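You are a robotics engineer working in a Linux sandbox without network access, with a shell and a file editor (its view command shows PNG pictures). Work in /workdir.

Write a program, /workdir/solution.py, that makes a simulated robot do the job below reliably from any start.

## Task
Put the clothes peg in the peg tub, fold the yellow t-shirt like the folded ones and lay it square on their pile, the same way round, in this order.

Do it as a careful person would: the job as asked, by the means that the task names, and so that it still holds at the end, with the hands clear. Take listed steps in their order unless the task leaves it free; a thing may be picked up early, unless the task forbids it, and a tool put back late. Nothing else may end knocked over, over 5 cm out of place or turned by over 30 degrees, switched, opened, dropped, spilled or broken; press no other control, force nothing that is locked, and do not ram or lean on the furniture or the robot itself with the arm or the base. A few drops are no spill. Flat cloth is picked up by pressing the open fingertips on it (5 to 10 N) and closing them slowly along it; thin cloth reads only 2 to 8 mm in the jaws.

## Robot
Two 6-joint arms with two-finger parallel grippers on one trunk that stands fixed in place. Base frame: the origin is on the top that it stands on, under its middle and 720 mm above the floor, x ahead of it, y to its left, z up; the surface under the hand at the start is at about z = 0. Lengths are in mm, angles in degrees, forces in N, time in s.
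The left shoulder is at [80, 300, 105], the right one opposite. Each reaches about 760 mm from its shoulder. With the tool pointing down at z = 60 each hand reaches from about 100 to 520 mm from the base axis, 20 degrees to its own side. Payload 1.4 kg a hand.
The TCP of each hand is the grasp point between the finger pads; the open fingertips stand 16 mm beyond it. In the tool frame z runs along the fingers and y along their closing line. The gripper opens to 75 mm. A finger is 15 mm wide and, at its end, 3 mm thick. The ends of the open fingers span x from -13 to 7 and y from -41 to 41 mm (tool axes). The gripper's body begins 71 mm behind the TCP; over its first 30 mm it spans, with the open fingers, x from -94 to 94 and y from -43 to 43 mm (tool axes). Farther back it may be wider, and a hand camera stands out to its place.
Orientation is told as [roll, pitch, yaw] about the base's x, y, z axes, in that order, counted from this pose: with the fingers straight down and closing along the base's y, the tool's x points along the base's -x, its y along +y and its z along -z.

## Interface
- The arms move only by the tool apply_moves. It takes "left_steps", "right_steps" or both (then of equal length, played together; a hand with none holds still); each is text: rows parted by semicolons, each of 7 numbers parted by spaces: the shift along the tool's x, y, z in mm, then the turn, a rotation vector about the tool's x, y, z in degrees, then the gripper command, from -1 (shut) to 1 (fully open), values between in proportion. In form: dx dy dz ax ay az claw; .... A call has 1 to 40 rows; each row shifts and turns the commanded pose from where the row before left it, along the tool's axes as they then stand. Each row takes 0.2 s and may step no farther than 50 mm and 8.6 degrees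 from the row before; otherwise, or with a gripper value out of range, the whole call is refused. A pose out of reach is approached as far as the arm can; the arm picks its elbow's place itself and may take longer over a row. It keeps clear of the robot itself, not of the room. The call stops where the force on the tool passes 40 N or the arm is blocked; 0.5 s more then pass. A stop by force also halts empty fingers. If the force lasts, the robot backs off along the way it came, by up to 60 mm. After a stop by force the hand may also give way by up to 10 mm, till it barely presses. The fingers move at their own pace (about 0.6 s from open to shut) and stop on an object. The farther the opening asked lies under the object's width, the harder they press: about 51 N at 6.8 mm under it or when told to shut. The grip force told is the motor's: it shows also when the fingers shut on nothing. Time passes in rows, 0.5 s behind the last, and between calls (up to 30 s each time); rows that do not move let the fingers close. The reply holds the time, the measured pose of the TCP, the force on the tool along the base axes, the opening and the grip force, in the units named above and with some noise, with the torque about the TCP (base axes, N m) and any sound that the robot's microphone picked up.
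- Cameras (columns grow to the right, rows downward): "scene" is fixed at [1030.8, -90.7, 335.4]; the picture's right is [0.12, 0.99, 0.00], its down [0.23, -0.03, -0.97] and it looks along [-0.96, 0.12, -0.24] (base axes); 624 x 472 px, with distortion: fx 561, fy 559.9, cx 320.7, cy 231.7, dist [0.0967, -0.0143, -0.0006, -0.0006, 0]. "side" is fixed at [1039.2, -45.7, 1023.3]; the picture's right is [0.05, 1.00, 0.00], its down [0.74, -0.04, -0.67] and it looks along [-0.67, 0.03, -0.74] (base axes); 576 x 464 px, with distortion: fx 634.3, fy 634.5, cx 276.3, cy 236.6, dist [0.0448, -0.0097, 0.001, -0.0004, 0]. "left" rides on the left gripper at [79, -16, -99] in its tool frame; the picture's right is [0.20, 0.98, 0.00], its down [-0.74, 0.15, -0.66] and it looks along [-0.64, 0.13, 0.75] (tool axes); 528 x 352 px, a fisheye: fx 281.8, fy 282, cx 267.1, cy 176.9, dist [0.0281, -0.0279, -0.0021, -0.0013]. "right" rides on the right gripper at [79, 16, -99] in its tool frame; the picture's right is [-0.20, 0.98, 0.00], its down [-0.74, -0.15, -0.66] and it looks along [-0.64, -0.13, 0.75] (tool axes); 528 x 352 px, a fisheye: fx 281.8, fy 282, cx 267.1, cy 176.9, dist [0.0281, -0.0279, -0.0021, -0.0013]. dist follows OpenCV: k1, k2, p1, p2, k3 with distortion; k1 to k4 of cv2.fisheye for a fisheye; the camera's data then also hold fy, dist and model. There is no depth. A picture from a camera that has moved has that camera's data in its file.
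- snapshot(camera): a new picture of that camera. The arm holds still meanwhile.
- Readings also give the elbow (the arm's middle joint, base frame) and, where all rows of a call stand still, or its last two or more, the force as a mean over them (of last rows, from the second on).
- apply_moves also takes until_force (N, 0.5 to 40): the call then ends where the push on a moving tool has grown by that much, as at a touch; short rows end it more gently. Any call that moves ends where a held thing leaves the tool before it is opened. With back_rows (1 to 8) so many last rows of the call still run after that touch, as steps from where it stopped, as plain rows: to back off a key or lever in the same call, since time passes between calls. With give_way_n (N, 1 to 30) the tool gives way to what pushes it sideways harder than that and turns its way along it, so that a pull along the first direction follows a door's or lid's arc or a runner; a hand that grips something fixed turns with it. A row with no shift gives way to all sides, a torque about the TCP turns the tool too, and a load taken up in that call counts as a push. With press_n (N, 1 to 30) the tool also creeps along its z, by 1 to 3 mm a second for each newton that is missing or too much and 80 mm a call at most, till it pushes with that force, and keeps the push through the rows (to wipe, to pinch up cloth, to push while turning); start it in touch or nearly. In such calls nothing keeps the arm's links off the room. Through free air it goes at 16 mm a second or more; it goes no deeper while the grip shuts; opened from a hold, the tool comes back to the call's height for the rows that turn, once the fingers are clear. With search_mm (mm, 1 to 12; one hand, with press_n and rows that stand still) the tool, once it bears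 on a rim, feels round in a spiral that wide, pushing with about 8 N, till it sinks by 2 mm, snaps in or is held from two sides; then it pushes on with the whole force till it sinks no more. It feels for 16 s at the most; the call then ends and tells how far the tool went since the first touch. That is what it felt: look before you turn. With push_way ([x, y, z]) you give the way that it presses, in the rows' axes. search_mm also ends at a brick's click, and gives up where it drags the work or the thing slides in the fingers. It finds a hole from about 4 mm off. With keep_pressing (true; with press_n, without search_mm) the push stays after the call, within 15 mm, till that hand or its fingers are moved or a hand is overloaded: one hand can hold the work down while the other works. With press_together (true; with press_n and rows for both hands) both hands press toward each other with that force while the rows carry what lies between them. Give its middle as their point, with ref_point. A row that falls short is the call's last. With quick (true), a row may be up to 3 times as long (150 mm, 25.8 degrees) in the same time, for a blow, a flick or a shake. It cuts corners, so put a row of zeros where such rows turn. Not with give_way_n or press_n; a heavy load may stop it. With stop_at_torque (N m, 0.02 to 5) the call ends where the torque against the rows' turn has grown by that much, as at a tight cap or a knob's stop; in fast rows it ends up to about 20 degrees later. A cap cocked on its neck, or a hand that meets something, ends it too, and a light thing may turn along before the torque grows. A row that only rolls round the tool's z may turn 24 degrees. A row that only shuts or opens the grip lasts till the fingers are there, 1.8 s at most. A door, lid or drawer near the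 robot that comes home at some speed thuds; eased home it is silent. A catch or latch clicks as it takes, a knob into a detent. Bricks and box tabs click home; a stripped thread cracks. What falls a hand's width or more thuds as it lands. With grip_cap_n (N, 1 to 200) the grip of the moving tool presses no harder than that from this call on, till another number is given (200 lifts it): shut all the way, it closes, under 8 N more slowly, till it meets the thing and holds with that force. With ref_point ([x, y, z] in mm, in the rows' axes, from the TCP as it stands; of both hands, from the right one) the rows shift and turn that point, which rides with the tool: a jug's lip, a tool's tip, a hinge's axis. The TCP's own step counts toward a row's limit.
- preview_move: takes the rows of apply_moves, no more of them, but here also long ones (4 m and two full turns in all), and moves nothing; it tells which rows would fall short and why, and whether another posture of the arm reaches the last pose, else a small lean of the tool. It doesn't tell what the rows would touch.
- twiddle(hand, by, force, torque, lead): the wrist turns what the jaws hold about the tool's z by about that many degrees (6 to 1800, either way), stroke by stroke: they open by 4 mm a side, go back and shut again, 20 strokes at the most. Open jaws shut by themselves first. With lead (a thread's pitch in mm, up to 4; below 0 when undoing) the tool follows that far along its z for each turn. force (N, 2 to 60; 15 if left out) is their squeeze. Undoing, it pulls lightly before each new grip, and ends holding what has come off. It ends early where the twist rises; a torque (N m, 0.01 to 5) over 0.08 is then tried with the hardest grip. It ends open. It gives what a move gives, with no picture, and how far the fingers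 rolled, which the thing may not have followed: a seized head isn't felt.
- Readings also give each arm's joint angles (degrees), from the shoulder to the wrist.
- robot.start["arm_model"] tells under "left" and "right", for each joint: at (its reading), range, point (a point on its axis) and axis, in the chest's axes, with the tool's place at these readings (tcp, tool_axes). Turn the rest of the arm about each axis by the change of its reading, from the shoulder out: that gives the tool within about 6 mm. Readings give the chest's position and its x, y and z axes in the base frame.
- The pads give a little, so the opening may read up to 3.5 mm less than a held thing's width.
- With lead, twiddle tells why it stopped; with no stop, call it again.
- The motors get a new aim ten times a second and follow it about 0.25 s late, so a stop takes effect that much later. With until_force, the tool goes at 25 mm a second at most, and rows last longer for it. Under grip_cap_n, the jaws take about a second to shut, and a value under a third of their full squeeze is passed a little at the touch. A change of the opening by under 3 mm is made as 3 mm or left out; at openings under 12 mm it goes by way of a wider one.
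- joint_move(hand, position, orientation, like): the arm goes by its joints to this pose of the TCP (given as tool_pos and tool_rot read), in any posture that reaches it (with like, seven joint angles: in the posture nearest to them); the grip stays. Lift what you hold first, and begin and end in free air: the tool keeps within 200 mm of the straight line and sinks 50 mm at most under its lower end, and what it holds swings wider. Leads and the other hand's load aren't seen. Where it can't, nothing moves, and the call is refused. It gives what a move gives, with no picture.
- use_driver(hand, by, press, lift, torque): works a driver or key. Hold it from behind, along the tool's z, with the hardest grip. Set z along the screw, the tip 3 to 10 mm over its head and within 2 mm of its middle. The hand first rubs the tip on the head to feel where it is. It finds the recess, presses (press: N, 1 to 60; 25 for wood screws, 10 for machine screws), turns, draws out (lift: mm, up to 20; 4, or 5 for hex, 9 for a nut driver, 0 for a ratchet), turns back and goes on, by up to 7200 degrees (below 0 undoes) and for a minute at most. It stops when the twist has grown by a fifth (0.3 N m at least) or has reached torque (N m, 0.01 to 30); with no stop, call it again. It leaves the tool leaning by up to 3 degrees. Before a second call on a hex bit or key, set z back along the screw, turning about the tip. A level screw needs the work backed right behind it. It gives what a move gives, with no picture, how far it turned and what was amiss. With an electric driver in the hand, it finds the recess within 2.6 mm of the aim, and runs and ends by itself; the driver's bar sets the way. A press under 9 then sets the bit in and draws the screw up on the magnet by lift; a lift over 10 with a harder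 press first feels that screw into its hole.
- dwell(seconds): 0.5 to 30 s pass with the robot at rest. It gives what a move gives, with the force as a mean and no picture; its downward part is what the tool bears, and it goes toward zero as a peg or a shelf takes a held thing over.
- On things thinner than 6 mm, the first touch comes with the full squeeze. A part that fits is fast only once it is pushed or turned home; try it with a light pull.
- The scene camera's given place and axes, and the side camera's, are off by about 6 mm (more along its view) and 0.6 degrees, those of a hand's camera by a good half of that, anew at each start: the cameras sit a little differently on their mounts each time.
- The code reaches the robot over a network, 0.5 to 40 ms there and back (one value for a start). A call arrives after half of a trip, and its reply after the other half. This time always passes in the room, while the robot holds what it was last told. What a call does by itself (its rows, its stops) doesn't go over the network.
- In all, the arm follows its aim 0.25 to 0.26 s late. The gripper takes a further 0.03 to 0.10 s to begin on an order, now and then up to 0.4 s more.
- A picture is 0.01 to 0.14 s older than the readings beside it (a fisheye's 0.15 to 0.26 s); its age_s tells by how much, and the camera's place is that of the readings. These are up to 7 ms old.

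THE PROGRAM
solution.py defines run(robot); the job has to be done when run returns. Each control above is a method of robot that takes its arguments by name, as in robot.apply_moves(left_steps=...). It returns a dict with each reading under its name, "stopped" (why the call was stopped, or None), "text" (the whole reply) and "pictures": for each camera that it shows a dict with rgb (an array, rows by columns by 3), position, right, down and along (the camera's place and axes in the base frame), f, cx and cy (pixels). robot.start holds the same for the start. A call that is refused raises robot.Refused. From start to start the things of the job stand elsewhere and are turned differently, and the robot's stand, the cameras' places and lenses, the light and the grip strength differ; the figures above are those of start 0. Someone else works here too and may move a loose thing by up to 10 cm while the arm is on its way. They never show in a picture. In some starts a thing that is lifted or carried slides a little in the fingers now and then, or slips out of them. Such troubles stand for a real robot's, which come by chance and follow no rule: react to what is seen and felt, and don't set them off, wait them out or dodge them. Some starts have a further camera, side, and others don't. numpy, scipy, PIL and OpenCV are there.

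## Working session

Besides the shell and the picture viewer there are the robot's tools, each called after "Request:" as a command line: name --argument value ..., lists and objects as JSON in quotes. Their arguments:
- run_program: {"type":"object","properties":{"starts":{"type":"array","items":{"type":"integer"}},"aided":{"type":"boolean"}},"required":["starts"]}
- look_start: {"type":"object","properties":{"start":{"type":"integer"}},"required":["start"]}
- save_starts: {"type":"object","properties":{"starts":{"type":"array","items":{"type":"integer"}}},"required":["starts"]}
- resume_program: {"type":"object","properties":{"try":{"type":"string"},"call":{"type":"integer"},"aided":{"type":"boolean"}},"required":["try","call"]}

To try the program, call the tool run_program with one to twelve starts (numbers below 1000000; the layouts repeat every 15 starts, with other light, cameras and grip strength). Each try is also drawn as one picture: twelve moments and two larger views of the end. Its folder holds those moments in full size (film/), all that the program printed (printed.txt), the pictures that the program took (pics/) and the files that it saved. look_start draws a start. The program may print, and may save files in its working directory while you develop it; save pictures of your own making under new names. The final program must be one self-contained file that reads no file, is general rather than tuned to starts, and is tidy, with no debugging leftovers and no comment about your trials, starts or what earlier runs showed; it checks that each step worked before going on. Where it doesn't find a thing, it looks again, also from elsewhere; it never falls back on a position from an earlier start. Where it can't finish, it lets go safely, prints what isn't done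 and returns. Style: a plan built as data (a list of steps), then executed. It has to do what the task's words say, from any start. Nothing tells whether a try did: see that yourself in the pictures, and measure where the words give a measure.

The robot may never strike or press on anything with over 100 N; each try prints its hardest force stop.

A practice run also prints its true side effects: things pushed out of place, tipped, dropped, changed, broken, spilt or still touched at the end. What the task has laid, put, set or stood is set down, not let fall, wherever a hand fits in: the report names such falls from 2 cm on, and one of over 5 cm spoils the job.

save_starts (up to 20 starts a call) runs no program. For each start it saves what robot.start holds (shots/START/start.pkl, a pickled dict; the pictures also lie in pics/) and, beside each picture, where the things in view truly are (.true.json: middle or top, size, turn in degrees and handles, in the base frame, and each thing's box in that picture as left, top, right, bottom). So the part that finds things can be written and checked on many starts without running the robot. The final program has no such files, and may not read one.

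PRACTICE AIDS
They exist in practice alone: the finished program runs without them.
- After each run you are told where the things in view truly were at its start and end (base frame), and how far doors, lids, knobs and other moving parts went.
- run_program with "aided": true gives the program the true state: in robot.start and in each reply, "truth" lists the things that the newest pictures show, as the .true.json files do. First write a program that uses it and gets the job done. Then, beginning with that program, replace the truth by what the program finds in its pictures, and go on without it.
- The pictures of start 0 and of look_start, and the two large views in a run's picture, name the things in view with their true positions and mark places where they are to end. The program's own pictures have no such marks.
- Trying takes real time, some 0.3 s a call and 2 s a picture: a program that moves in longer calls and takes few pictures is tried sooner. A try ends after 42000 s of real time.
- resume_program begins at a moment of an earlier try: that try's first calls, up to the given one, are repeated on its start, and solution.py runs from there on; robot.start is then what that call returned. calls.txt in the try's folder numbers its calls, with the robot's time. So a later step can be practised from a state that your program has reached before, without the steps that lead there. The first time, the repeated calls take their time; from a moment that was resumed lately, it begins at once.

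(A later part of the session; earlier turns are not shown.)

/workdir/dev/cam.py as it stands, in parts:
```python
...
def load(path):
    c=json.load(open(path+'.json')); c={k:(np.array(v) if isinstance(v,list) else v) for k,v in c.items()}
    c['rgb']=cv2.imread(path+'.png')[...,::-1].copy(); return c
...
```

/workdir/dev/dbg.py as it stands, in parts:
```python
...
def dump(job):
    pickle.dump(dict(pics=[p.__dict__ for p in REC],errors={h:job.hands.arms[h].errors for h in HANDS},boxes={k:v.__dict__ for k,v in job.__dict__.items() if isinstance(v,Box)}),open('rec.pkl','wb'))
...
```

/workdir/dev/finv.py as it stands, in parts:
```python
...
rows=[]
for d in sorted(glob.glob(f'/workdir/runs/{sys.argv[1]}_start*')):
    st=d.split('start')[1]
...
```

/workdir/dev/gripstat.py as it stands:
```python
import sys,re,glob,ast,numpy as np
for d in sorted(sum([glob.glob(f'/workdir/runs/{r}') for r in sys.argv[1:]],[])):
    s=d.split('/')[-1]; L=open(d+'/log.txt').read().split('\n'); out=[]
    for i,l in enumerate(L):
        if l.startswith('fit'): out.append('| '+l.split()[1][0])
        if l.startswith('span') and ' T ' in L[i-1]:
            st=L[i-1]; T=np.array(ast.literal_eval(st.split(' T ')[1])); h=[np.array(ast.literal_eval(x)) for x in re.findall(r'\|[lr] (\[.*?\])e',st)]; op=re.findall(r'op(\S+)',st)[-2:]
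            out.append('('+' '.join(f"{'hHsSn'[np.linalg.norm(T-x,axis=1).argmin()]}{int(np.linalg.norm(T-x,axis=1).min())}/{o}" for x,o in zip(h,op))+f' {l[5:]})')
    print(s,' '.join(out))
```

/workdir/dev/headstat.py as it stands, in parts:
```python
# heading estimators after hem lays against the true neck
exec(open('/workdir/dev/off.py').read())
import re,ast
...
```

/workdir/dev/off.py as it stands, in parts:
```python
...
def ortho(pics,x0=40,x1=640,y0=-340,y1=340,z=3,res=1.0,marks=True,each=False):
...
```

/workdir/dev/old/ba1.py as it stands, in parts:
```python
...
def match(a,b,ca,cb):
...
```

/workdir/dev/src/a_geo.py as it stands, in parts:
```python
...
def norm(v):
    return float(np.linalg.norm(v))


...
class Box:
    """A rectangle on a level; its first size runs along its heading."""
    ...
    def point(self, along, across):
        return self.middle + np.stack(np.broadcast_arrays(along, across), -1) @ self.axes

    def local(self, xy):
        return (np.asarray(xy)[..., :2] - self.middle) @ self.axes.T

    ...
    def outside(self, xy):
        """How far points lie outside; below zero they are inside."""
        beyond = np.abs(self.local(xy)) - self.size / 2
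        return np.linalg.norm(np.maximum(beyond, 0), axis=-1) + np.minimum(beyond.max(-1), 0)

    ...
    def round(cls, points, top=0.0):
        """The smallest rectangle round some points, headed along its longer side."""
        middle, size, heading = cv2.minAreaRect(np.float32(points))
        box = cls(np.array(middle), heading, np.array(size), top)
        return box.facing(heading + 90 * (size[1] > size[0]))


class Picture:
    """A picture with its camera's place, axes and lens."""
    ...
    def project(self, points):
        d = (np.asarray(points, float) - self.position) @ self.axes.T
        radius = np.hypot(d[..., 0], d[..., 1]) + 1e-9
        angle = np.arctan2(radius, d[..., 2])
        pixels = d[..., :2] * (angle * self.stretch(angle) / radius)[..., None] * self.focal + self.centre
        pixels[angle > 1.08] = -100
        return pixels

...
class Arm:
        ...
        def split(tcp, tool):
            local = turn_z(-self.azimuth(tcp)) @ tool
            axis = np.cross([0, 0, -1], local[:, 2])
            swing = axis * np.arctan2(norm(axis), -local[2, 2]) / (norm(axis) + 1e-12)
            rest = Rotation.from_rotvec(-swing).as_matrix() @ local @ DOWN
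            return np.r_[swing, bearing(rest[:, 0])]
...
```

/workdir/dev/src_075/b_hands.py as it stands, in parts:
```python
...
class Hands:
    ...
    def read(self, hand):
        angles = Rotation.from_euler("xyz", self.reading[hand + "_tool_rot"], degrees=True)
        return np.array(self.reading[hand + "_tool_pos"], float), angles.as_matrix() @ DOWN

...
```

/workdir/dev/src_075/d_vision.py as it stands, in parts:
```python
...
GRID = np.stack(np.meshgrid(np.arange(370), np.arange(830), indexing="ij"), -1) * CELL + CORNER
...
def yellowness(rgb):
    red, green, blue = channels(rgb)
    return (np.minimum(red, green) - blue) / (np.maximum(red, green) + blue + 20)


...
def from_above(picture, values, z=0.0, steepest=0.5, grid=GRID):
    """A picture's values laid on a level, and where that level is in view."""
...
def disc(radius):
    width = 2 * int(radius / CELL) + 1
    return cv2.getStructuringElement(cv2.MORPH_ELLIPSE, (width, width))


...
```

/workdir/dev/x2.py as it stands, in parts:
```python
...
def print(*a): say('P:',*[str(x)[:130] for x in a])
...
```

View /workdir/view/a.png

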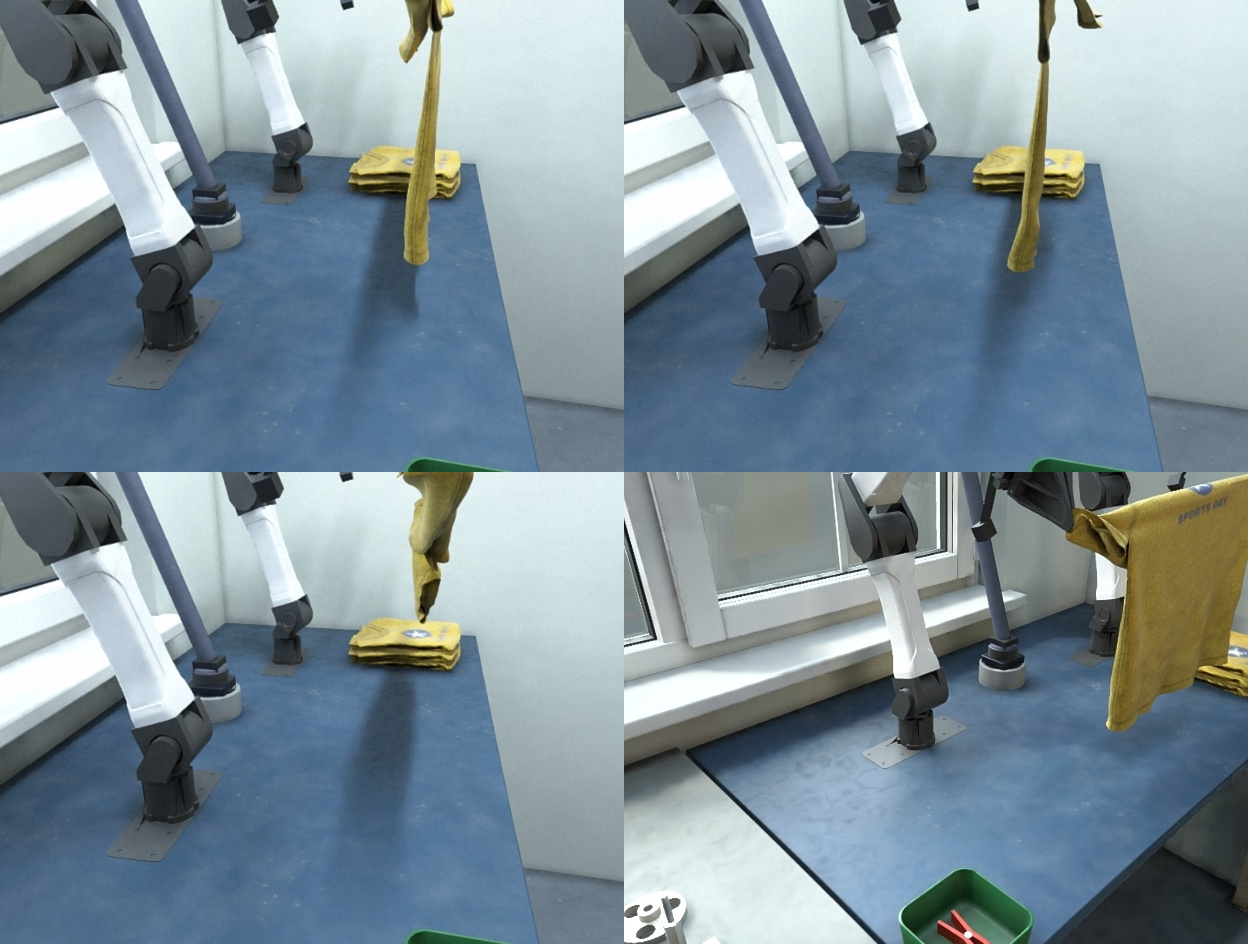

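```bash
cd /workdir; python3 - <<'E'
import glob,json,numpy as np,re
out=[]
for d in sorted(glob.glob('runs/07[57]_start*')):
    fs=sorted(glob.glob(d+'/pics/*scene*.json'))
    if not fs: continue
    j=json.load(open(fs[0])); p=np.array(j['position']); v=p[:2]-[350,0]
    L=[l.split() for l in open(d+'/log.txt') if l.startswith('hang')]
    print(d[-3:],p.round(),'frontal',round(v[0]/np.linalg.norm(v),2),[int(l[1])-int(l[3]) for l in L])
E
ls shots | wc -l; python3 - <<'E'
import glob,pickle,numpy as np
r=[]
for f in sorted(glob.glob('/workdir/shots/*/start.pkl')):
    s=pickle.load(open(f,'rb')); p=np.array(s['pictures']['scene']['position']); v=p[:2]-[350,0]; r.append((round(v[0]/np.linalg.norm(v),2),int(p[2]),f.split('/')[-2]))
print(sorted(r))
E
```

```text
195 [1036.  -46.  325.] frontal 1.0 []
196 [945. 229. 409.] frontal 0.93 []
199 [1042.   38.  492.] frontal 1.0 []
201 [965. 160. 330.] frontal 0.97 []
202 [ 979. -695.  367.] frontal 0.67 []
203 [1092. -179.  403.] frontal 0.97 []
204 [966.  95. 498.] frontal 0.99 []
205 [905. 208. 502.] frontal 0.94 []
206 [1082.    9.  351.] frontal 1.0 []
209 [ 186. -864.  452.] frontal -0.19 []
217 [1332.  237.  716.] frontal 0.97 []
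220 [1262.   16.  626.] frontal 1.0 []
226 [955.  15. 481.] frontal 1.0 [7, -8, -25]
227 [1226. -371.  583.] frontal 0.92 [31, 38, 33, 16, 24, 18, 17, 31]
228 [1332.  165.  401.] frontal 0.99 [-10, 4, 10, 11, 2]
230 [971.  94. 406.] frontal 0.99 [13, 27, -2, 19, 2, 2]
232 [ 741. -866.  546.] frontal 0.41 [44]
234 [1312. -324.  422.] frontal 0.95 [-11, 6, 43, -12, 16, -3]
235 [930. 171. 462.] frontal 0.96 [18]
237 [975. 198. 366.] frontal 0.95 [13]
239 [1290.  274.  640.] frontal 0.96 [4, -22, -26, -15, -5, -9, 7, -16]
241 [983.  87. 375.] frontal 0.99 [4, -8, -8, -4]
250 [985.  20. 320.] frontal 1.0 [-7, 4, 8, 10, 33, -12, 9]
254 [ 362. -865.  416.] frontal 0.01 [73, 52, 59, -60, 89, 44]
20
[(np.float64(0.79), 451, '4'), (np.float64(0.91), 470, '16'), (np.float64(0.94), 320, '14'), (np.float64(0.94), 420, '1'), (np.float64(0.94), 553, '17'), (np.float64(0.95), 349, '9'), (np.float64(0.95), 563, '7'), (np.float64(0.96), 636, '19'), (np.float64(0.97), 472, '10'), (np.float64(0.98), 321, '18'), (np.float64(0.98), 353, '11'), (np.float64(0.98), 433, '15'), (np.float64(0.98), 501, '6'), (np.float64(0.99), 335, '0'), (np.float64(0.99), 376, '2'), (np.float64(0.99), 446, '5'), (np.float64(0.99), 506, '13'), (np.float64(1.0), 322, '3'), (np.float64(1.0), 340, '8'), (np.float64(1.0), 441, '12')]
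```

```bash
cd /workdir; python3 dev/sum2.py 077 230 250 227 228 234 235 237 | cut -c1-900
```

```text
227 L2 0:- s543 d346 1:Efh s319 n(-3.4,469,1.2) #fold 
     6:pack [219,226] out [-25,16] badge [14,7] under 183 own [[-60,-49],[-32,44],[-35,-23],[-32,-11]] top 45.0 <something sticks out of the folded t-shirt> 7:-f !take_far-slip <a move was cut short (stopped in row 8 (ri> 8:- s405 s478 d326 9:E (s15H14) s435 s545 d362 10:Efh s324 n(6.2,471,1.0) #fold 
     15:pack [222,218] out [-13,5] badge [29,1] under 196 own [[-88,-83],[-70,28],[31,32],[7,8]] top 50.0 16:-f s540 d278 17:E (S16s67) <the left hand caught no cloth.> 18:E (None) s535 d310 19:E (S8h29) s411 s538 d356 20:Ef (!s8H14) s425 s558 d352 21:E (S8s30) <the left hand caught no cloth.> 22:E (S4s60) s497 d372 23:Eh s317 n(4.0,492,2.7) #fold 
     28:pack [224,208] out [-11,5] badge [20,8] under 221 own [[-89,-56],[-58,55],[-32,-17],[-6,-27]] top 42.0 
     ONPILE rim [-122,-123] [122,105] out 17 rect [3,-10] 2 [229,216] badge [16,-10] was [20,7] |true neck [-111,-11] top 100.0 slab [-3,0] 1
     scene [[-108,-107],[108,-118],[111,98],[-98,90]] neck [-110,-11] top 99.0 [ 7072
228 L3 0:- s534 d254 1:E (s8S8) s544 d354 2:Eh s350 n(0.8,493,3.0) #fold 
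     7:pack [230,208] out [-18,4] badge [29,4] under 234 own [[-79,-24],[-75,23],[-7,-20],[-13,-9]] top 41.0 8:-f s365 s497 d278 !draw_on-force <a move was cut short (stopped in row 23 (r> 9:- s555 d256 10:E (H18h8) s350 s328 n(9.2,470,1.4) 11:H s484 d372 12:Eh s314 n(2.0,485,0.9) #fold 
     17:pack [225,229] out [-16,11] badge [24,-4] under 219 own [[-87,-38],[-80,57],[-6,-44],[24,-24]] top 43.0 
     ONPILE rim [-121,-132] [121,118] out 26 rect [3,-8] 1 [228,234] badge [19,-17] was [23,-5] |true neck [-106,-11] top 97.0 slab [-1,-1] 2
     scene [[-98,102],[-107,-103],[105,-123],[118,98]] neck [-109,-13] top 96.0  5611
230 L5 0:- s515 d328 1:Eh s315 n(-7.7,454,1.1) #fold 
     7:pack [220,219] out [-13,10] badge [12,9] under 183 own [[-79,-39],[-52,79],[-21,-14],[-18,-19]] top 45.0 8:-f <the right hand holds no cloth.> 9:- s446 s528 d272 10:E (h10H13) <the left hand caught no cloth.> 11:E (h9H7) s357 s337 n(-8.9,447,1.9) 12:H s498 d358 13:Eh s324 n(-5.6,448,1.3) #fold 
     18:pack [228,235] out [-24,12] badge [10,8] under 172 own [[-41,-28],[-47,56],[-21,-1],[-14,-23]] top 44.0 <the folded t-shirt has come undone.> !recover-reach #take 
     19:pack [156,213] out [-66,21] badge False under 172 own [[-31,26],[5,61],[46,19],[23,-37]] top 80.0 <the folded t-shirt isn't of the size of th> 20:-fh <the right hand caught no cloth.> 21:-f s477 d252 22:E (h12H5) s342 s328 n(-8.0,456,1.5) #fold 
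     27:pack [231,223] out [-24,13] badge [6,-8] under 170 own [[-53,-56],[-25,67],[5,10],[-28,4]] top 44.0 <the hands didn't catch all layers of the f> #take 
     28:pack [232,218] out [-19,15] badge [5,-5] under 170 own [[-52,-52],[-16,71],[8,13],[-29,7]] top 45.0 <something sticks out of the folded t-shirt> 29:-f s414 s514 d280 30:E (S4s6) s544 d346 31:Eh s329 n(-0.4,465,1.4) #fold 
     36:pack [226,218] out [-14,11] badge [17,2] under 198 own [[-65,-57],[-69,54],[-24,6],[-26,-26]] top 46.0 <the folded t-shirt has come undone.> !recover-reach #take <the left hand caught no cloth.> 
     37:pack [162,214] out [-19,13] badge [41,5] under 198 own [[-41,-44],[-31,54],[4,8],[-3,-21]] top 70.0 <the folded t-shirt isn't of the size of th> 38:-f ENOUGH scene [[-185,-583],[-52,-708],[79,-542],[-63,-425]] neck [-131,-492] top 64 8298
234 L9 0:- s554 d252 1:E (s3S24) s544 d366 2:Eh s340 n(-7.2,475,2.6) #fold 
     7:pack [223,231] out [-13,11] badge [14,8] under 211 own [[-79,-28],[-60,49],[15,0],[3,-32]] top 46.0 8:-f s344 s550 d224 9:E (H85h69) s342 s334 n(-0.8,454,4.6) 10:H s325 s314 n(-10.0,335,3.5) 11:H s321 s322 n(-11.8,423,4.1) 12:H s259 s499 d258 13:E (S20s109) s448 s538 d254 14:E (s2S22) s554 d360 15:Eh s317 n(-6.1,477,3.2) #fold 
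     20:pack [225,228] out [-20,8] badge [22,4] under 218 own [[-88,-50],[-62,57],[22,-16],[-2,-30]] top 43.0 
     ONPILE rim [-119,-115] [116,125] out 23 rect [2,3] -1 [222,225] badge [20,11] was [22,4] |true neck [-103,7] top 100.0 slab [3,6] 2
     scene [[-118,-96],[100,-117],[110,108],[-118,87]] neck [-104,8] top 100.0 [ 6755
235 L10 0:- s533 d344 !draw_on-reach 1:Efh s306 n(2.9,416,4.0) #fold 
     8:pack [227,225] out [-22,14] badge [32,-7] under 233 own [[-103,-62],[-84,58],[21,76],[-8,-86]] top 42.0 
     ONPILE rim [-117,-128] [122,117] out 21 rect [5,-5] 1 [227,236] badge [23,-11] was [32,-7] |true neck [-103,-7] top 96.0 slab [-5,-1] 2
     scene [[-75,123],[-103,-106],[106,-116],[109,111]] neck [-104,-7] top 96.0  3109
237 L12 0:- s512 d328 1:Eh s309 n(-6.5,475,1.2) #fold !fold_inw-reach !fold_inw-reach <a move was cut short (out of reach).> !recover-reach !overlook-reach <a move was cut short (out of reach).> !recover-reach !overlook-reach <a move was cut short (out of reach).> !recover-reach !overlook-reach <a move was cut short (out of reach).> !recover-reach !overlook-reach <a move was cut short (out of reach).> !recover-reach !view-reach <a move was cut short (out of reach).> !recover-reach !view-reach <a move was cut short (out of reach).> !recover-reach !view-reach <a move was cut short (out of reach).> !recover-reach !view-reach <a move was cut short (out of reach).> !recover-reach !clear_ha-reach <a move was cut short (out of reach).> !recover-reach !clear_ha-reach <a move was cut short (out of reach).> !recover-reach !clear_ha-reach <a move was cut short (out of reach).> !recover-reach 3443
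250 L10 0:- s548 d250 1:E (s8S2) s540 d348 !draw_on-reach 2:Eh s308 n(0.6,416,4.0) #fold !nip-force <a move was cut short (stopped in row 1 (le> #fold <the t-shirt's sides aren't folded in.> 15:- s412 s538 d306 16:Eh s436 s481 d360 17:Eh s329 n(-3.0,410,4.4) #fold 
     23:pack [221,229] out [-21,14] badge [21,1] under 235 own [[-90,-23],[-60,51],[73,44],[9,-47]] top 48.0 <the hands didn't catch all layers of the f> #take 
     24:pack [208,165] out [-30,24] badge False under 235 own [[7,-68],[66,94],[36,43],[-31,-59]] top 81.0 <the folded t-shirt isn't of the size of th> 25:- s566 d260 26:E (H30h66) s276 s562 d272 27:E (s16S34) s521 d352 28:Eh s321 n(2.7,411,4.4) #fold 
     36:pack [226,224] out [-17,6] badge [24,-1] under 234 own [[-84,-38],[-78,42],[83,44],[5,-5]] top 44.0 
     ONPILE rim [-113,-143] [168,112] out 54 rect [25,-17] -6 [261,226] badge [49,-20] was [26,2] |true neck [-125,19] top 100.0 slab [47,-21] -10
     <the t-shirt doesn't lie in the middle of t> #take 38:-f <the right hand holds no cloth.> 39:-f ENOUGH scene [[128,-678],[175,-783],[353,-693],[279,-574]] neck [132,-723] top 77. 7655
```

```bash
cd /workdir; python3 dev/gripstat.py '077_start230' '077_start227' '077_start228' '077_start234' | sed -e 's/|/\n/g' | grep -i "e (H.*h" ; cat > dev/afterhem.py <<'E'
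# afterhem.py RUN [starts]: the look after each accepted lay by the hem
exec(open('/workdir/dev/off.py').read())
import glob,re
ims=[]
for d in sorted(glob.glob(f'/workdir/runs/{sys.argv[1]}_start*')):
    if len(sys.argv)>2 and d[-3:] not in sys.argv[2:]: continue
    L=open(d+'/log.txt').read().split('\n'); P=load(os.path.basename(d))
    for i,l in enumerate(L):
        if l.startswith('== fold_sides') and L[i-1].startswith('neck'):
            call=int(re.match(r'\[(\d+)',L[i-2])[1]); g=[p for p in P if 0<p.call-call<3]
            im=ortho(g,20,330,-215,215,res=1.6,z=4); cv2.putText(im,d[-3:]+' '+' '.join(L[i-1].split()[1:3]),(5,18),0,.6,(255,255,255),2); ims.append(im)
while len(ims)%5: ims.append(ims[0]*0)
cv2.imwrite('/workdir/view/a.png',np.vstack([np.hstack(ims[i:i+5]) for i in range(0,len(ims),5)]))
E
python3 dev/afterhem.py 077
```

```text
 e (H5/2.4 h18/1.8 319) 
 e (H19/2.2 h19/2.0 324) 
 e (H12/2.4 h12/1.8 317)
 e (H7/2.2 h8/1.1 350) 
 e (H31/3.0 h7/2.2 350) (H25/2.7 h9/1.9 328) 
 e (H20/2.7 h12/2.2 314)
 e (H16/2.6 h21/2.0 315) 
 e (H31/2.0 h40/2.2 357) (H27/1.9 h29/2.2 337) 
 e (H33/2.7 h46/2.6 324) 
 e (H8/3.1 h40/1.9 342) (H21/2.7 h38/1.9 328) 
 e (H9/3.7 h20/1.9 329) 
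 e (H25/2.3 h32/2.1 340) 
 e (H91/2.1 h80/1.8 342) (H77/2.1 h100/1.8 334) 
 e (H19/2.3 h30/1.8 317)
```

View /workdir/view/a.png

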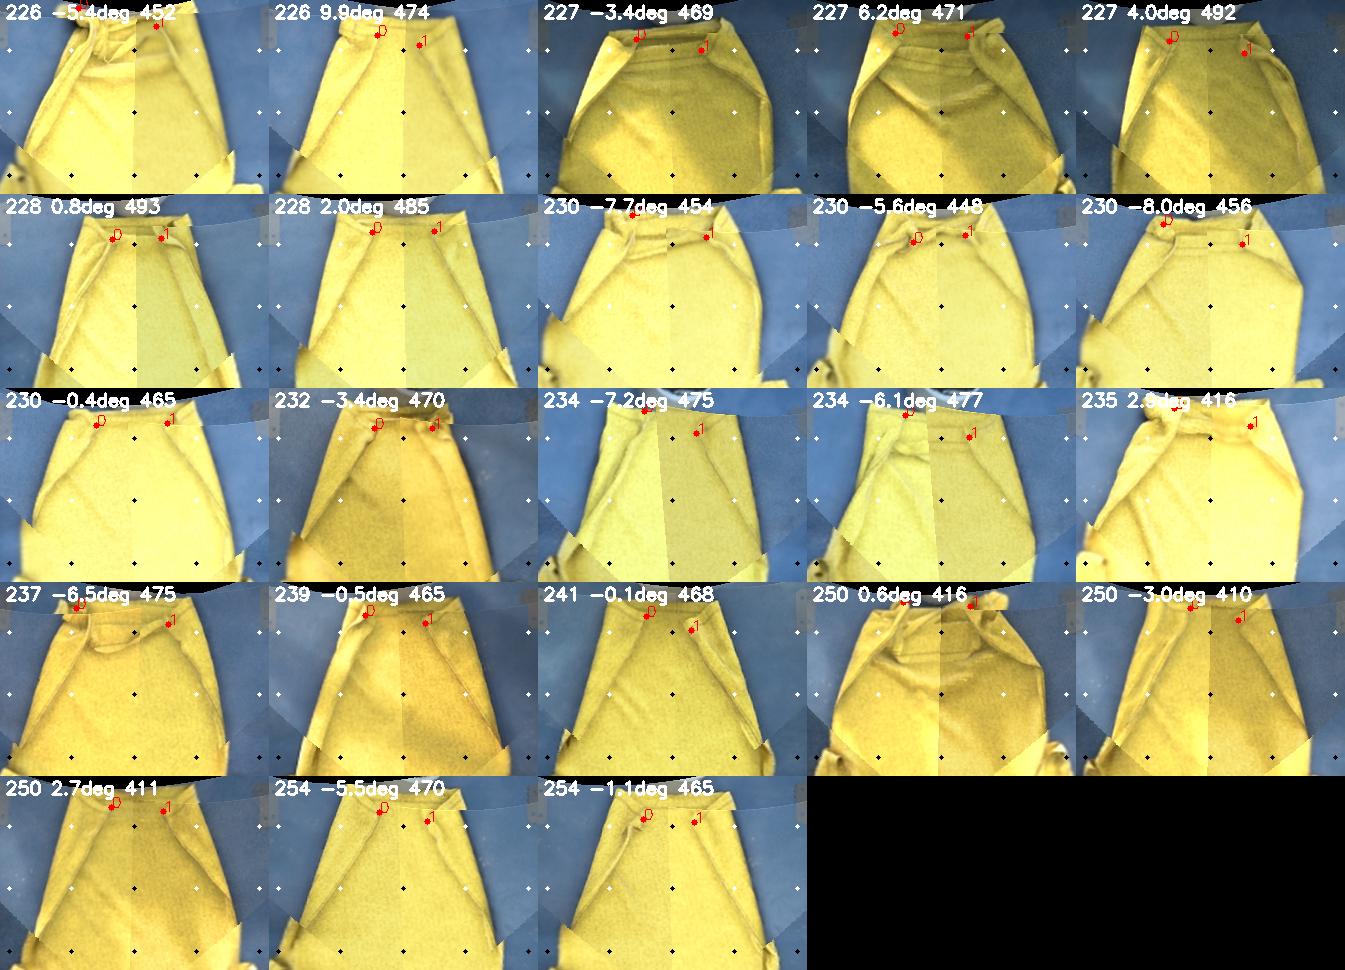

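```bash
cd /workdir; cat > dev/laystat.py <<'E'
import sys,re,glob,ast,numpy as np
for d in sorted(sum([glob.glob(f'/workdir/runs/{r}') for r in sys.argv[1:]],[])):
    L=open(d+'/log.txt').read().split('\n'); pack=''
    for i,l in enumerate(L):
        if l.startswith('pack '): pack=l
        if l.startswith('== lay_on_pile'):
            out=[]
            for x in L[i+1:]:
                if x.startswith('=='): break
                if x.startswith('P:'): out.append(x[11:50])
                m=re.match(r'\[.*?\] (\w+)',x)
                if m and m[1] in('nip','lay_on_pile'):
                    op=re.findall(r'op([\d.]+)',x)
                    if min(map(float,op))<30: out.append(m[1][0]+'/'.join(op))
            p=re.search(r'(\[\d+,\d+\]) out.*under (\d+) own (\[\[.*?\],\[.*?\])',pack)
            print(d[-12:],p and p.groups(),' '.join(out))
E
python3 dev/laystat.py '075_*' '077_*' '070_*'
```

```text
070_start180 ('[229,215]', '230', '[[-81,-68],[-88,53]') l0.0 n8.5/7.5 l8.2/7.0 l8.2/7.0 l8.2/7.0
070_start181 ('[218,216]', '227', '[[-103,-87],[-86,61]') l0.0 n7.2/8.7 l7.2/8.7 l7.2/8.4 l7.2/8.4
070_start182 ('[226,214]', '233', '[[-96,-64],[-66,41]') l0.0 n7.4/7.8 l6.9/7.6 l6.9/7.6 l6.9/7.6
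070_start183 ('[227,220]', '219', '[[-86,-48],[-71,25]') l0.0 n7.0/7.0 l6.7/6.7 l6.7/6.7 l6.7/6.7
070_start184 ('[224,222]', '208', '[[-76,-36],[-78,44]') l0.0 n6.4/8.6 l6.1/8.3 l6.1/8.0 l6.1/8.0
070_start185 ('[226,220]', '212', '[[-72,-57],[-74,73]') l0.0 n9.0/8.4 l8.6/8.0 l8.5/7.8 l8.5/7.6
070_start191 ('[225,232]', '209', '[[-89,-73],[-82,61]') l0.0 n8.4/7.9 l8.2/7.4 l8.2/7.4 l8.2/7.4
070_start192 ('[218,230]', '167', '[[-56,-45],[-68,65]') l0.0 n8.4/7.0 l7.8/6.7 l7.8/6.5 l7.8/6.5
070_start193 ('[229,227]', '172', '[[-70,-88],[-80,64]') l0.0 n8.5/8.5 l8.3/8.3 l8.3/8.1 l8.3/8.1
070_start194 ('[224,216]', '217', '[[-94,-86],[-71,51]') l0.0 n8.2/7.8 l7.5/7.5 l7.5/7.5 l7.5/7.5
075_start195 ('[234,229]', '231', '[[-79,-47],[-68,43]') l0.0 n8.3/7.7 l8.3/7.0 l8.0/7.0 l8.0/7.0
075_start199 ('[223,221]', '183', '[[-49,-41],[-48,46]') l0.0 n8.8/7.9 l8.5/7.3 l8.4/7.2 l8.4/7.2
075_start201 ('[233,197]', '234', '[[-78,-43],[-56,26]') l0.0 n7.8/8.6 l7.4/8.2 l7.2/8.0 l7.2/7.8
075_start202 ('[243,213]', '201', '[[-79,-48],[-29,47]') l0.0 n10.0/8.0 l9.8/7.8 l9.5/7.8 l9.5/7.8
075_start203 ('[232,211]', '236', '[[-77,-17],[-82,59]') l0.0 n9.5/6.6 l9.2/6.2 l9.0/6.2 l9.0/6.2
075_start206 ('[228,225]', '221', '[[-79,-44],[-71,43]') l0.0 n7.0/6.8 l6.8/6.5 l6.8/6.5 l6.8/6.5
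075_start209 ('[224,214]', '202', '[[-77,-29],[-73,43]') l0.0 n8.3/5.1 l8.0/5.0 l8.0/5.0 l7.8/5.0
075_start217 ('[218,209]', '214', '[[-86,-51],[-78,38]') l0.0 n8.4/7.8 l8.1/7.6 l8.1/7.3 l7.8/7.3
075_start220 ('[234,227]', '236', '[[-70,-48],[-90,44]') l0.0 n6.7/7.8 l5.2/7.0 l5.2/7.0 l5.2/7.0
077_start226 ('[229,207]', '236', '[[-90,-34],[-76,30]') l0.0 n8.9/7.4 l8.6/7.2 l8.6/7.2 l8.6/7.2
077_start227 ('[224,208]', '221', '[[-89,-56],[-58,55]') l0.0 n8.4/7.3 l8.1/6.8 l7.9/6.8 l7.9/6.8
077_start228 ('[225,229]', '219', '[[-87,-38],[-80,57]') l0.0 n8.6/8.9 l8.4/5.7 l8.1/5.4 l8.1/5.4
077_start230 ('[228,235]', '172', '[[-41,-28],[-47,56]') l0.0 n7.7/8.2 l7.5/4.4  the folded t-shirt has come undone.
077_start230 ('[231,223]', '170', '[[-53,-56],[-25,67]') l0.0 n8.0/4.9  the hands didn't catch all layers of t
077_start230 ('[226,218]', '198', '[[-65,-57],[-69,54]') l0.0 n7.8/7.8 l7.7/4.1  the folded t-shirt has come undone.
077_start232 ('[236,206]', '236', '[[-79,-31],[-92,52]') l0.0 n6.8/7.0 l6.6/6.6 l6.6/6.6 l6.6/6.6
077_start234 ('[225,228]', '218', '[[-88,-50],[-62,57]') l0.0 n9.1/6.2 l8.8/6.0 l8.8/5.2 l8.8/5.2
077_start235 ('[227,225]', '233', '[[-103,-62],[-84,58]') l0.0 n5.3/7.4 l5.0/7.2 l4.8/7.0 l4.8/7.0
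077_start239 ('[236,219]', '232', '[[-86,-55],[-82,29]') l0.0 n7.4/8.1 l6.8/7.8 l6.8/7.8 l6.8/7.8
077_start241 ('[224,219]', '236', '[[-96,-37],[-72,38]') l0.0 n8.6/6.9 l8.0/6.6 l7.9/6.5 l7.9/6.5
077_start250 ('[221,229]', '235', '[[-90,-23],[-60,51]') l0.0 n8.1/4.7  the hands didn't catch all layers of t
077_start250 ('[226,224]', '234', '[[-84,-38],[-78,42]') l0.0 n7.0/6.5 l6.8/6.5 l6.8/6.2 l6.8/6.2
077_start254 ('[234,207]', '236', '[[-77,-38],[-73,38]') l0.0 n8.1/6.0 l7.8/5.8 l7.8/5.7 l7.8/5.7
```

```bash
cd /workdir; cat > dev/packset.py <<'E'
# builds dev/packset.pkl: (tag, picture, box, level, true neck in the box, true top)
exec(open('/workdir/dev/off.py').read())
import re,ast
S=[]
for d in sorted(sum([glob.glob(f'/workdir/runs/{r}_start*') for r in ('070','075','077')],[])):
    L=open(d+'/log.txt').read().split('\n'); P={p.call:p for p in load(os.path.basename(d))}
    for i,l in enumerate(L):
        m=re.match(r'pack (\[.*?\]) (-?\d+) (\[.*?\]) out.*badge (\S+)',l)
        if m and m[4]!='False':
            call=int(re.match(r'\[(\d+)',L[i-1])[1])+1
            if call not in P: continue
            p=P[call]; b=Box(np.array(ast.literal_eval(m[1]),float),float(m[2]),np.array(ast.literal_eval(m[3]),float)); t=p.truth['yellow t-shirt']
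            S.append((d[-3:],p,b,18,b.local(np.array(t['neck'])),t['top_z'],np.array(ast.literal_eval(m[4]))))
pickle.dump([(a,p.__dict__,b.__dict__,*r) for a,p,b,*r in S],open('/workdir/dev/packset.pkl','wb')); print(len(S))
E
python3 dev/packset.py; cat > dev/t_smooth.py <<'E'
exec(open('/workdir/dev/off.py').read())
S=pickle.load(open('/workdir/dev/packset.pkl','rb')); ims=[]
for tag,pd,bd,z,neck,top,badge in S:
    p=Picture.__new__(Picture); p.__dict__=pd; b=Box(**bd)
    A,C=np.meshgrid(np.r_[-135:135:1.8],np.r_[-130:130:1.8],indexing='ij'); px=np.float32(p.project(np.dstack([b.point(A,C),np.full(A.shape,z)])))
    im=cv2.remap(p.rgb,px,None,cv2.INTER_CUBIC)[...,::-1].copy()
    cv2.putText(im,f'{tag} n{neck[0]:.0f} t{top:.0f} b{badge[0]}',(0,146),0,.38,(0,0,255),1); ims.append(im)
while len(ims)%9: ims.append(ims[0]*0)
cv2.imwrite('/workdir/view/a.png',np.vstack([np.hstack(ims[i:i+9]) for i in range(0,len(ims),9)]))
E
python3 dev/t_smooth.py
```

```text
49
```

View /workdir/view/a.png

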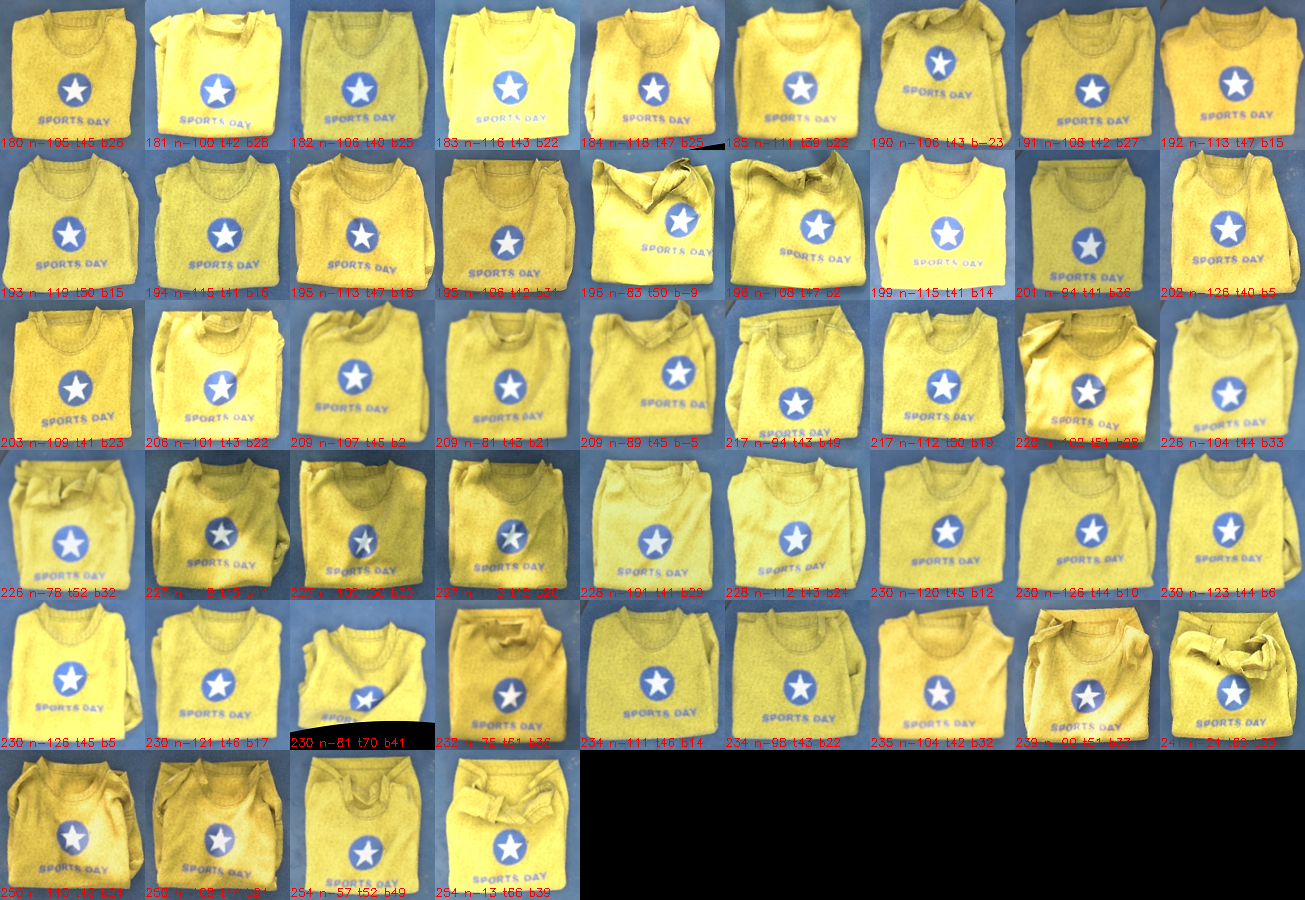

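```bash
cd /workdir; cat > dev/t_smooth2.py <<'E'
exec(open('/workdir/dev/off.py').read())
S=pickle.load(open('/workdir/dev/packset.pkl','rb')); R=[]
for tag,pd,bd,z,neck,top,badge in S:
    p=Picture.__new__(Picture); p.__dict__=pd; b=Box(**bd)
    light=np.log(from_above(p,np.float32(p.rgb).sum(2)+30,z)[0]+1)
    al,ac=np.moveaxis(b.local(GRID),-1,0); at=b.point(*badge)
    yel=from_above(p,yellowness(p.rgb),z)[0]>0.13
    inner=ndimage.binary_erosion(yel,iterations=4)
    zone=inner&(al<badge[0]-35)&(np.abs(ac)<70)&(b.outside(GRID)<-10)
    w=np.float32(inner); g=lambda s:cv2.GaussianBlur(light*w,(0,0),s)/(cv2.GaussianBlur(w,(0,0),s)+1e-6)
    d=g(1.5)-g(5); 
    A,C=np.meshgrid(np.r_[-135:135:1.8],np.r_[-130:130:1.8],indexing='ij'); px=np.float32(p.project(np.dstack([b.point(A,C),np.full(A.shape,z)])))
    im=cv2.remap(p.rgb,px,None,cv2.INTER_CUBIC)[...,::-1].copy()
    m=1000*d[zone].std() if zone.any() else 0
    cv2.putText(im,f'{tag} {m:.0f} n{neck[0]:.0f} b{badge[0]}',(0,146),0,.4,(0,0,255),1); R.append((m,im))
ims=[im for m,im in sorted(R,key=lambda r:r[0])]
while len(ims)%9: ims.append(ims[0]*0)
cv2.imwrite('/workdir/view/a.png',np.vstack([np.hstack(ims[i:i+9]) for i in range(0,len(ims),9)]))
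E
python3 dev/t_smooth2.py
```

```text
(no output)
```

View /workdir/view/a.png

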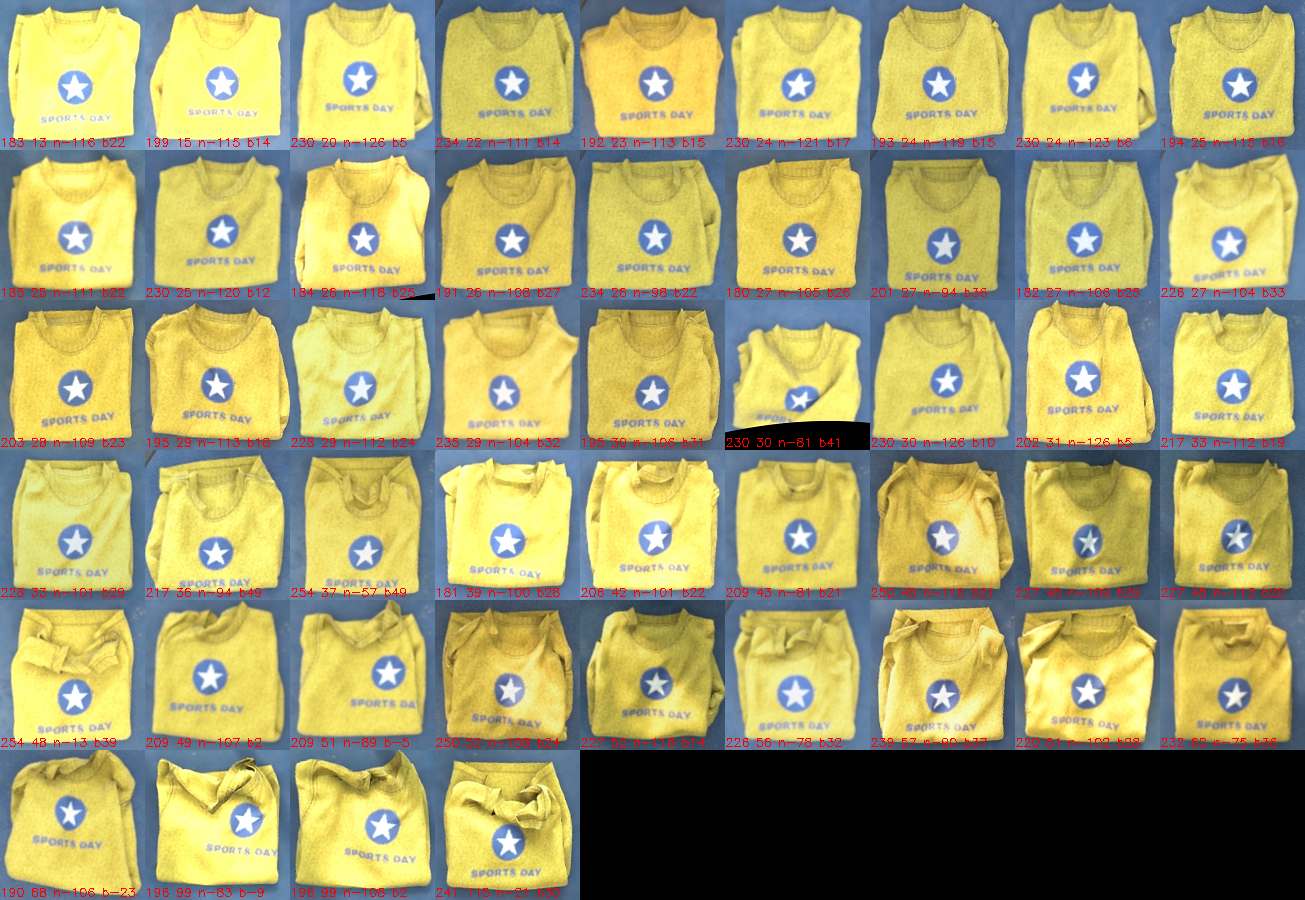

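```bash
cd /workdir; cat > dev/t_smooth3.py <<'E'
exec(open('/workdir/dev/off.py').read())
S=pickle.load(open('/workdir/dev/packset.pkl','rb')); R=[]
bad={('181',0),('190',0),('196',0),('196',1),('209',0),('209',1),('209',2),('226',1),('232',0),('241',0),('254',0),('254',1),('206',0)}
seen={}
rows=[]
for tag,pd,bd,z,neck,top,badge in S:
    k=seen[tag]=seen.get(tag,-1)+1
    p=Picture.__new__(Picture); p.__dict__=pd; b=Box(**bd)
    light=np.log(from_above(p,np.float32(p.rgb).sum(2)+30,z)[0]+1)
    al,ac=np.moveaxis(b.local(GRID)-badge,-1,0)
    yel=from_above(p,yellowness(p.rgb),z)[0]>0.13
    inner=ndimage.binary_erosion(yel,iterations=4); w=np.float32(inner)
    g=lambda s:cv2.GaussianBlur(light*w,(0,0),s)/(cv2.GaussianBlur(w,(0,0),s)+1e-6)
    out=[]
    for s,r in (1,4),(1.5,5),(1.5,8):
        hat=cv2.morphologyEx(np.where(inner,g(s),0).astype(np.float32),cv2.MORPH_BLACKHAT,disc(r))
        for zone in (al<-38)&(al>-115)&(np.abs(ac)<60),(al<-38)&(al>-85)&(np.abs(ac)<70):
            out.append(1000*np.sqrt((hat[zone&inner]**2).mean()))
    d=g(1.5)-g(5); body=inner&(np.abs(al)<30)&(np.abs(ac)>42)&(np.abs(ac)<75); zone=inner&(al<-38)&(al>-115)&(np.abs(ac)<60)
    out+= [1000*d[zone].std(),1000*d[body].std()]
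    rows.append((tag,k,(tag,k) in bad,np.round(out).astype(int),round(neck[0]-badge[0])))
for r in sorted(rows,key=lambda r:r[3][2]): print(r[0],r[1],'BAD' if r[2] else '   ',*r[3],'|',r[4])
E
python3 dev/t_smooth3.py
```

```text
183 0     6 3 3 2 7 6 12 7 | -138
185 0     9 7 5 4 15 15 25 11 | -133
226 0     9 6 5 4 15 14 22 11 | -137
199 0     11 5 6 2 15 6 16 4 | -129
230 4     10 9 6 6 13 14 23 13 | -138
234 0     13 10 6 4 13 11 22 11 | -125
201 0     13 12 7 7 15 16 24 9 | -130
180 0     15 13 8 7 18 17 27 10 | -131
182 0     14 10 8 6 20 15 26 12 | -131
184 0     14 13 8 8 20 21 27 11 | -143
192 0     13 10 8 5 18 10 24 7 | -128
193 0     15 12 8 6 17 15 25 10 | -134
194 0     16 13 8 7 17 16 24 17 | -131
195 1     15 13 8 7 18 15 26 16 | -137
203 0     15 12 8 5 17 11 24 11 | -132
227 1     15 11 8 5 19 14 41 19 | -138
227 2     13 11 8 6 22 14 42 22 | -133
228 0     13 13 8 9 23 25 23 21 | -130
228 1     13 10 8 6 23 16 28 25 | -136
235 0     12 10 8 6 17 14 28 8 | -136
195 0     15 12 9 6 19 12 28 19 | -131
202 0     16 11 9 6 24 17 31 14 | -131
217 0     16 13 9 8 24 22 32 17 | -143
230 0     15 9 9 5 22 16 28 18 | -132
230 2     15 9 9 5 22 13 26 15 | -129
230 3     15 8 9 4 19 9 22 8 | -131
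234 1     16 13 9 6 23 14 26 16 | -120
191 0     17 14 10 9 20 23 24 19 | -135
230 5     16 15 10 10 24 24 30 42 | -122
239 0     17 15 10 9 28 20 39 38 | -127
181 0 BAD 16 5 11 3 41 8 40 11 | -128
227 0     17 11 11 7 33 20 54 40 | -132
230 1     18 13 11 7 31 19 32 20 | -136
217 1     19 12 12 7 32 17 34 15 | -131
209 1 BAD 21 18 13 11 38 35 46 19 | -102
250 0     22 23 13 15 32 35 40 20 | -131
250 1     22 17 13 11 31 29 48 25 | -132
254 0 BAD 21 12 13 7 34 20 35 19 | -106
206 0 BAD 24 10 15 6 42 13 42 10 | -123
220 0     25 10 15 5 45 14 55 20 | -130
209 0 BAD 25 16 17 11 49 35 54 14 | -109
232 0 BAD 24 9 17 5 54 21 63 22 | -111
196 1 BAD 34 24 19 15 64 53 94 19 | -110
209 2 BAD 29 28 19 18 54 53 55 25 | -84
254 1 BAD 32 25 20 16 52 44 51 8 | -52
226 1 BAD 32 20 22 14 59 46 60 23 | -110
190 0 BAD 36 35 23 22 61 60 73 15 | -83
196 0 BAD 78 58 39 34 88 84 120 74 | -74
241 0 BAD 67 75 43 48 122 142 128 32 | -51
```

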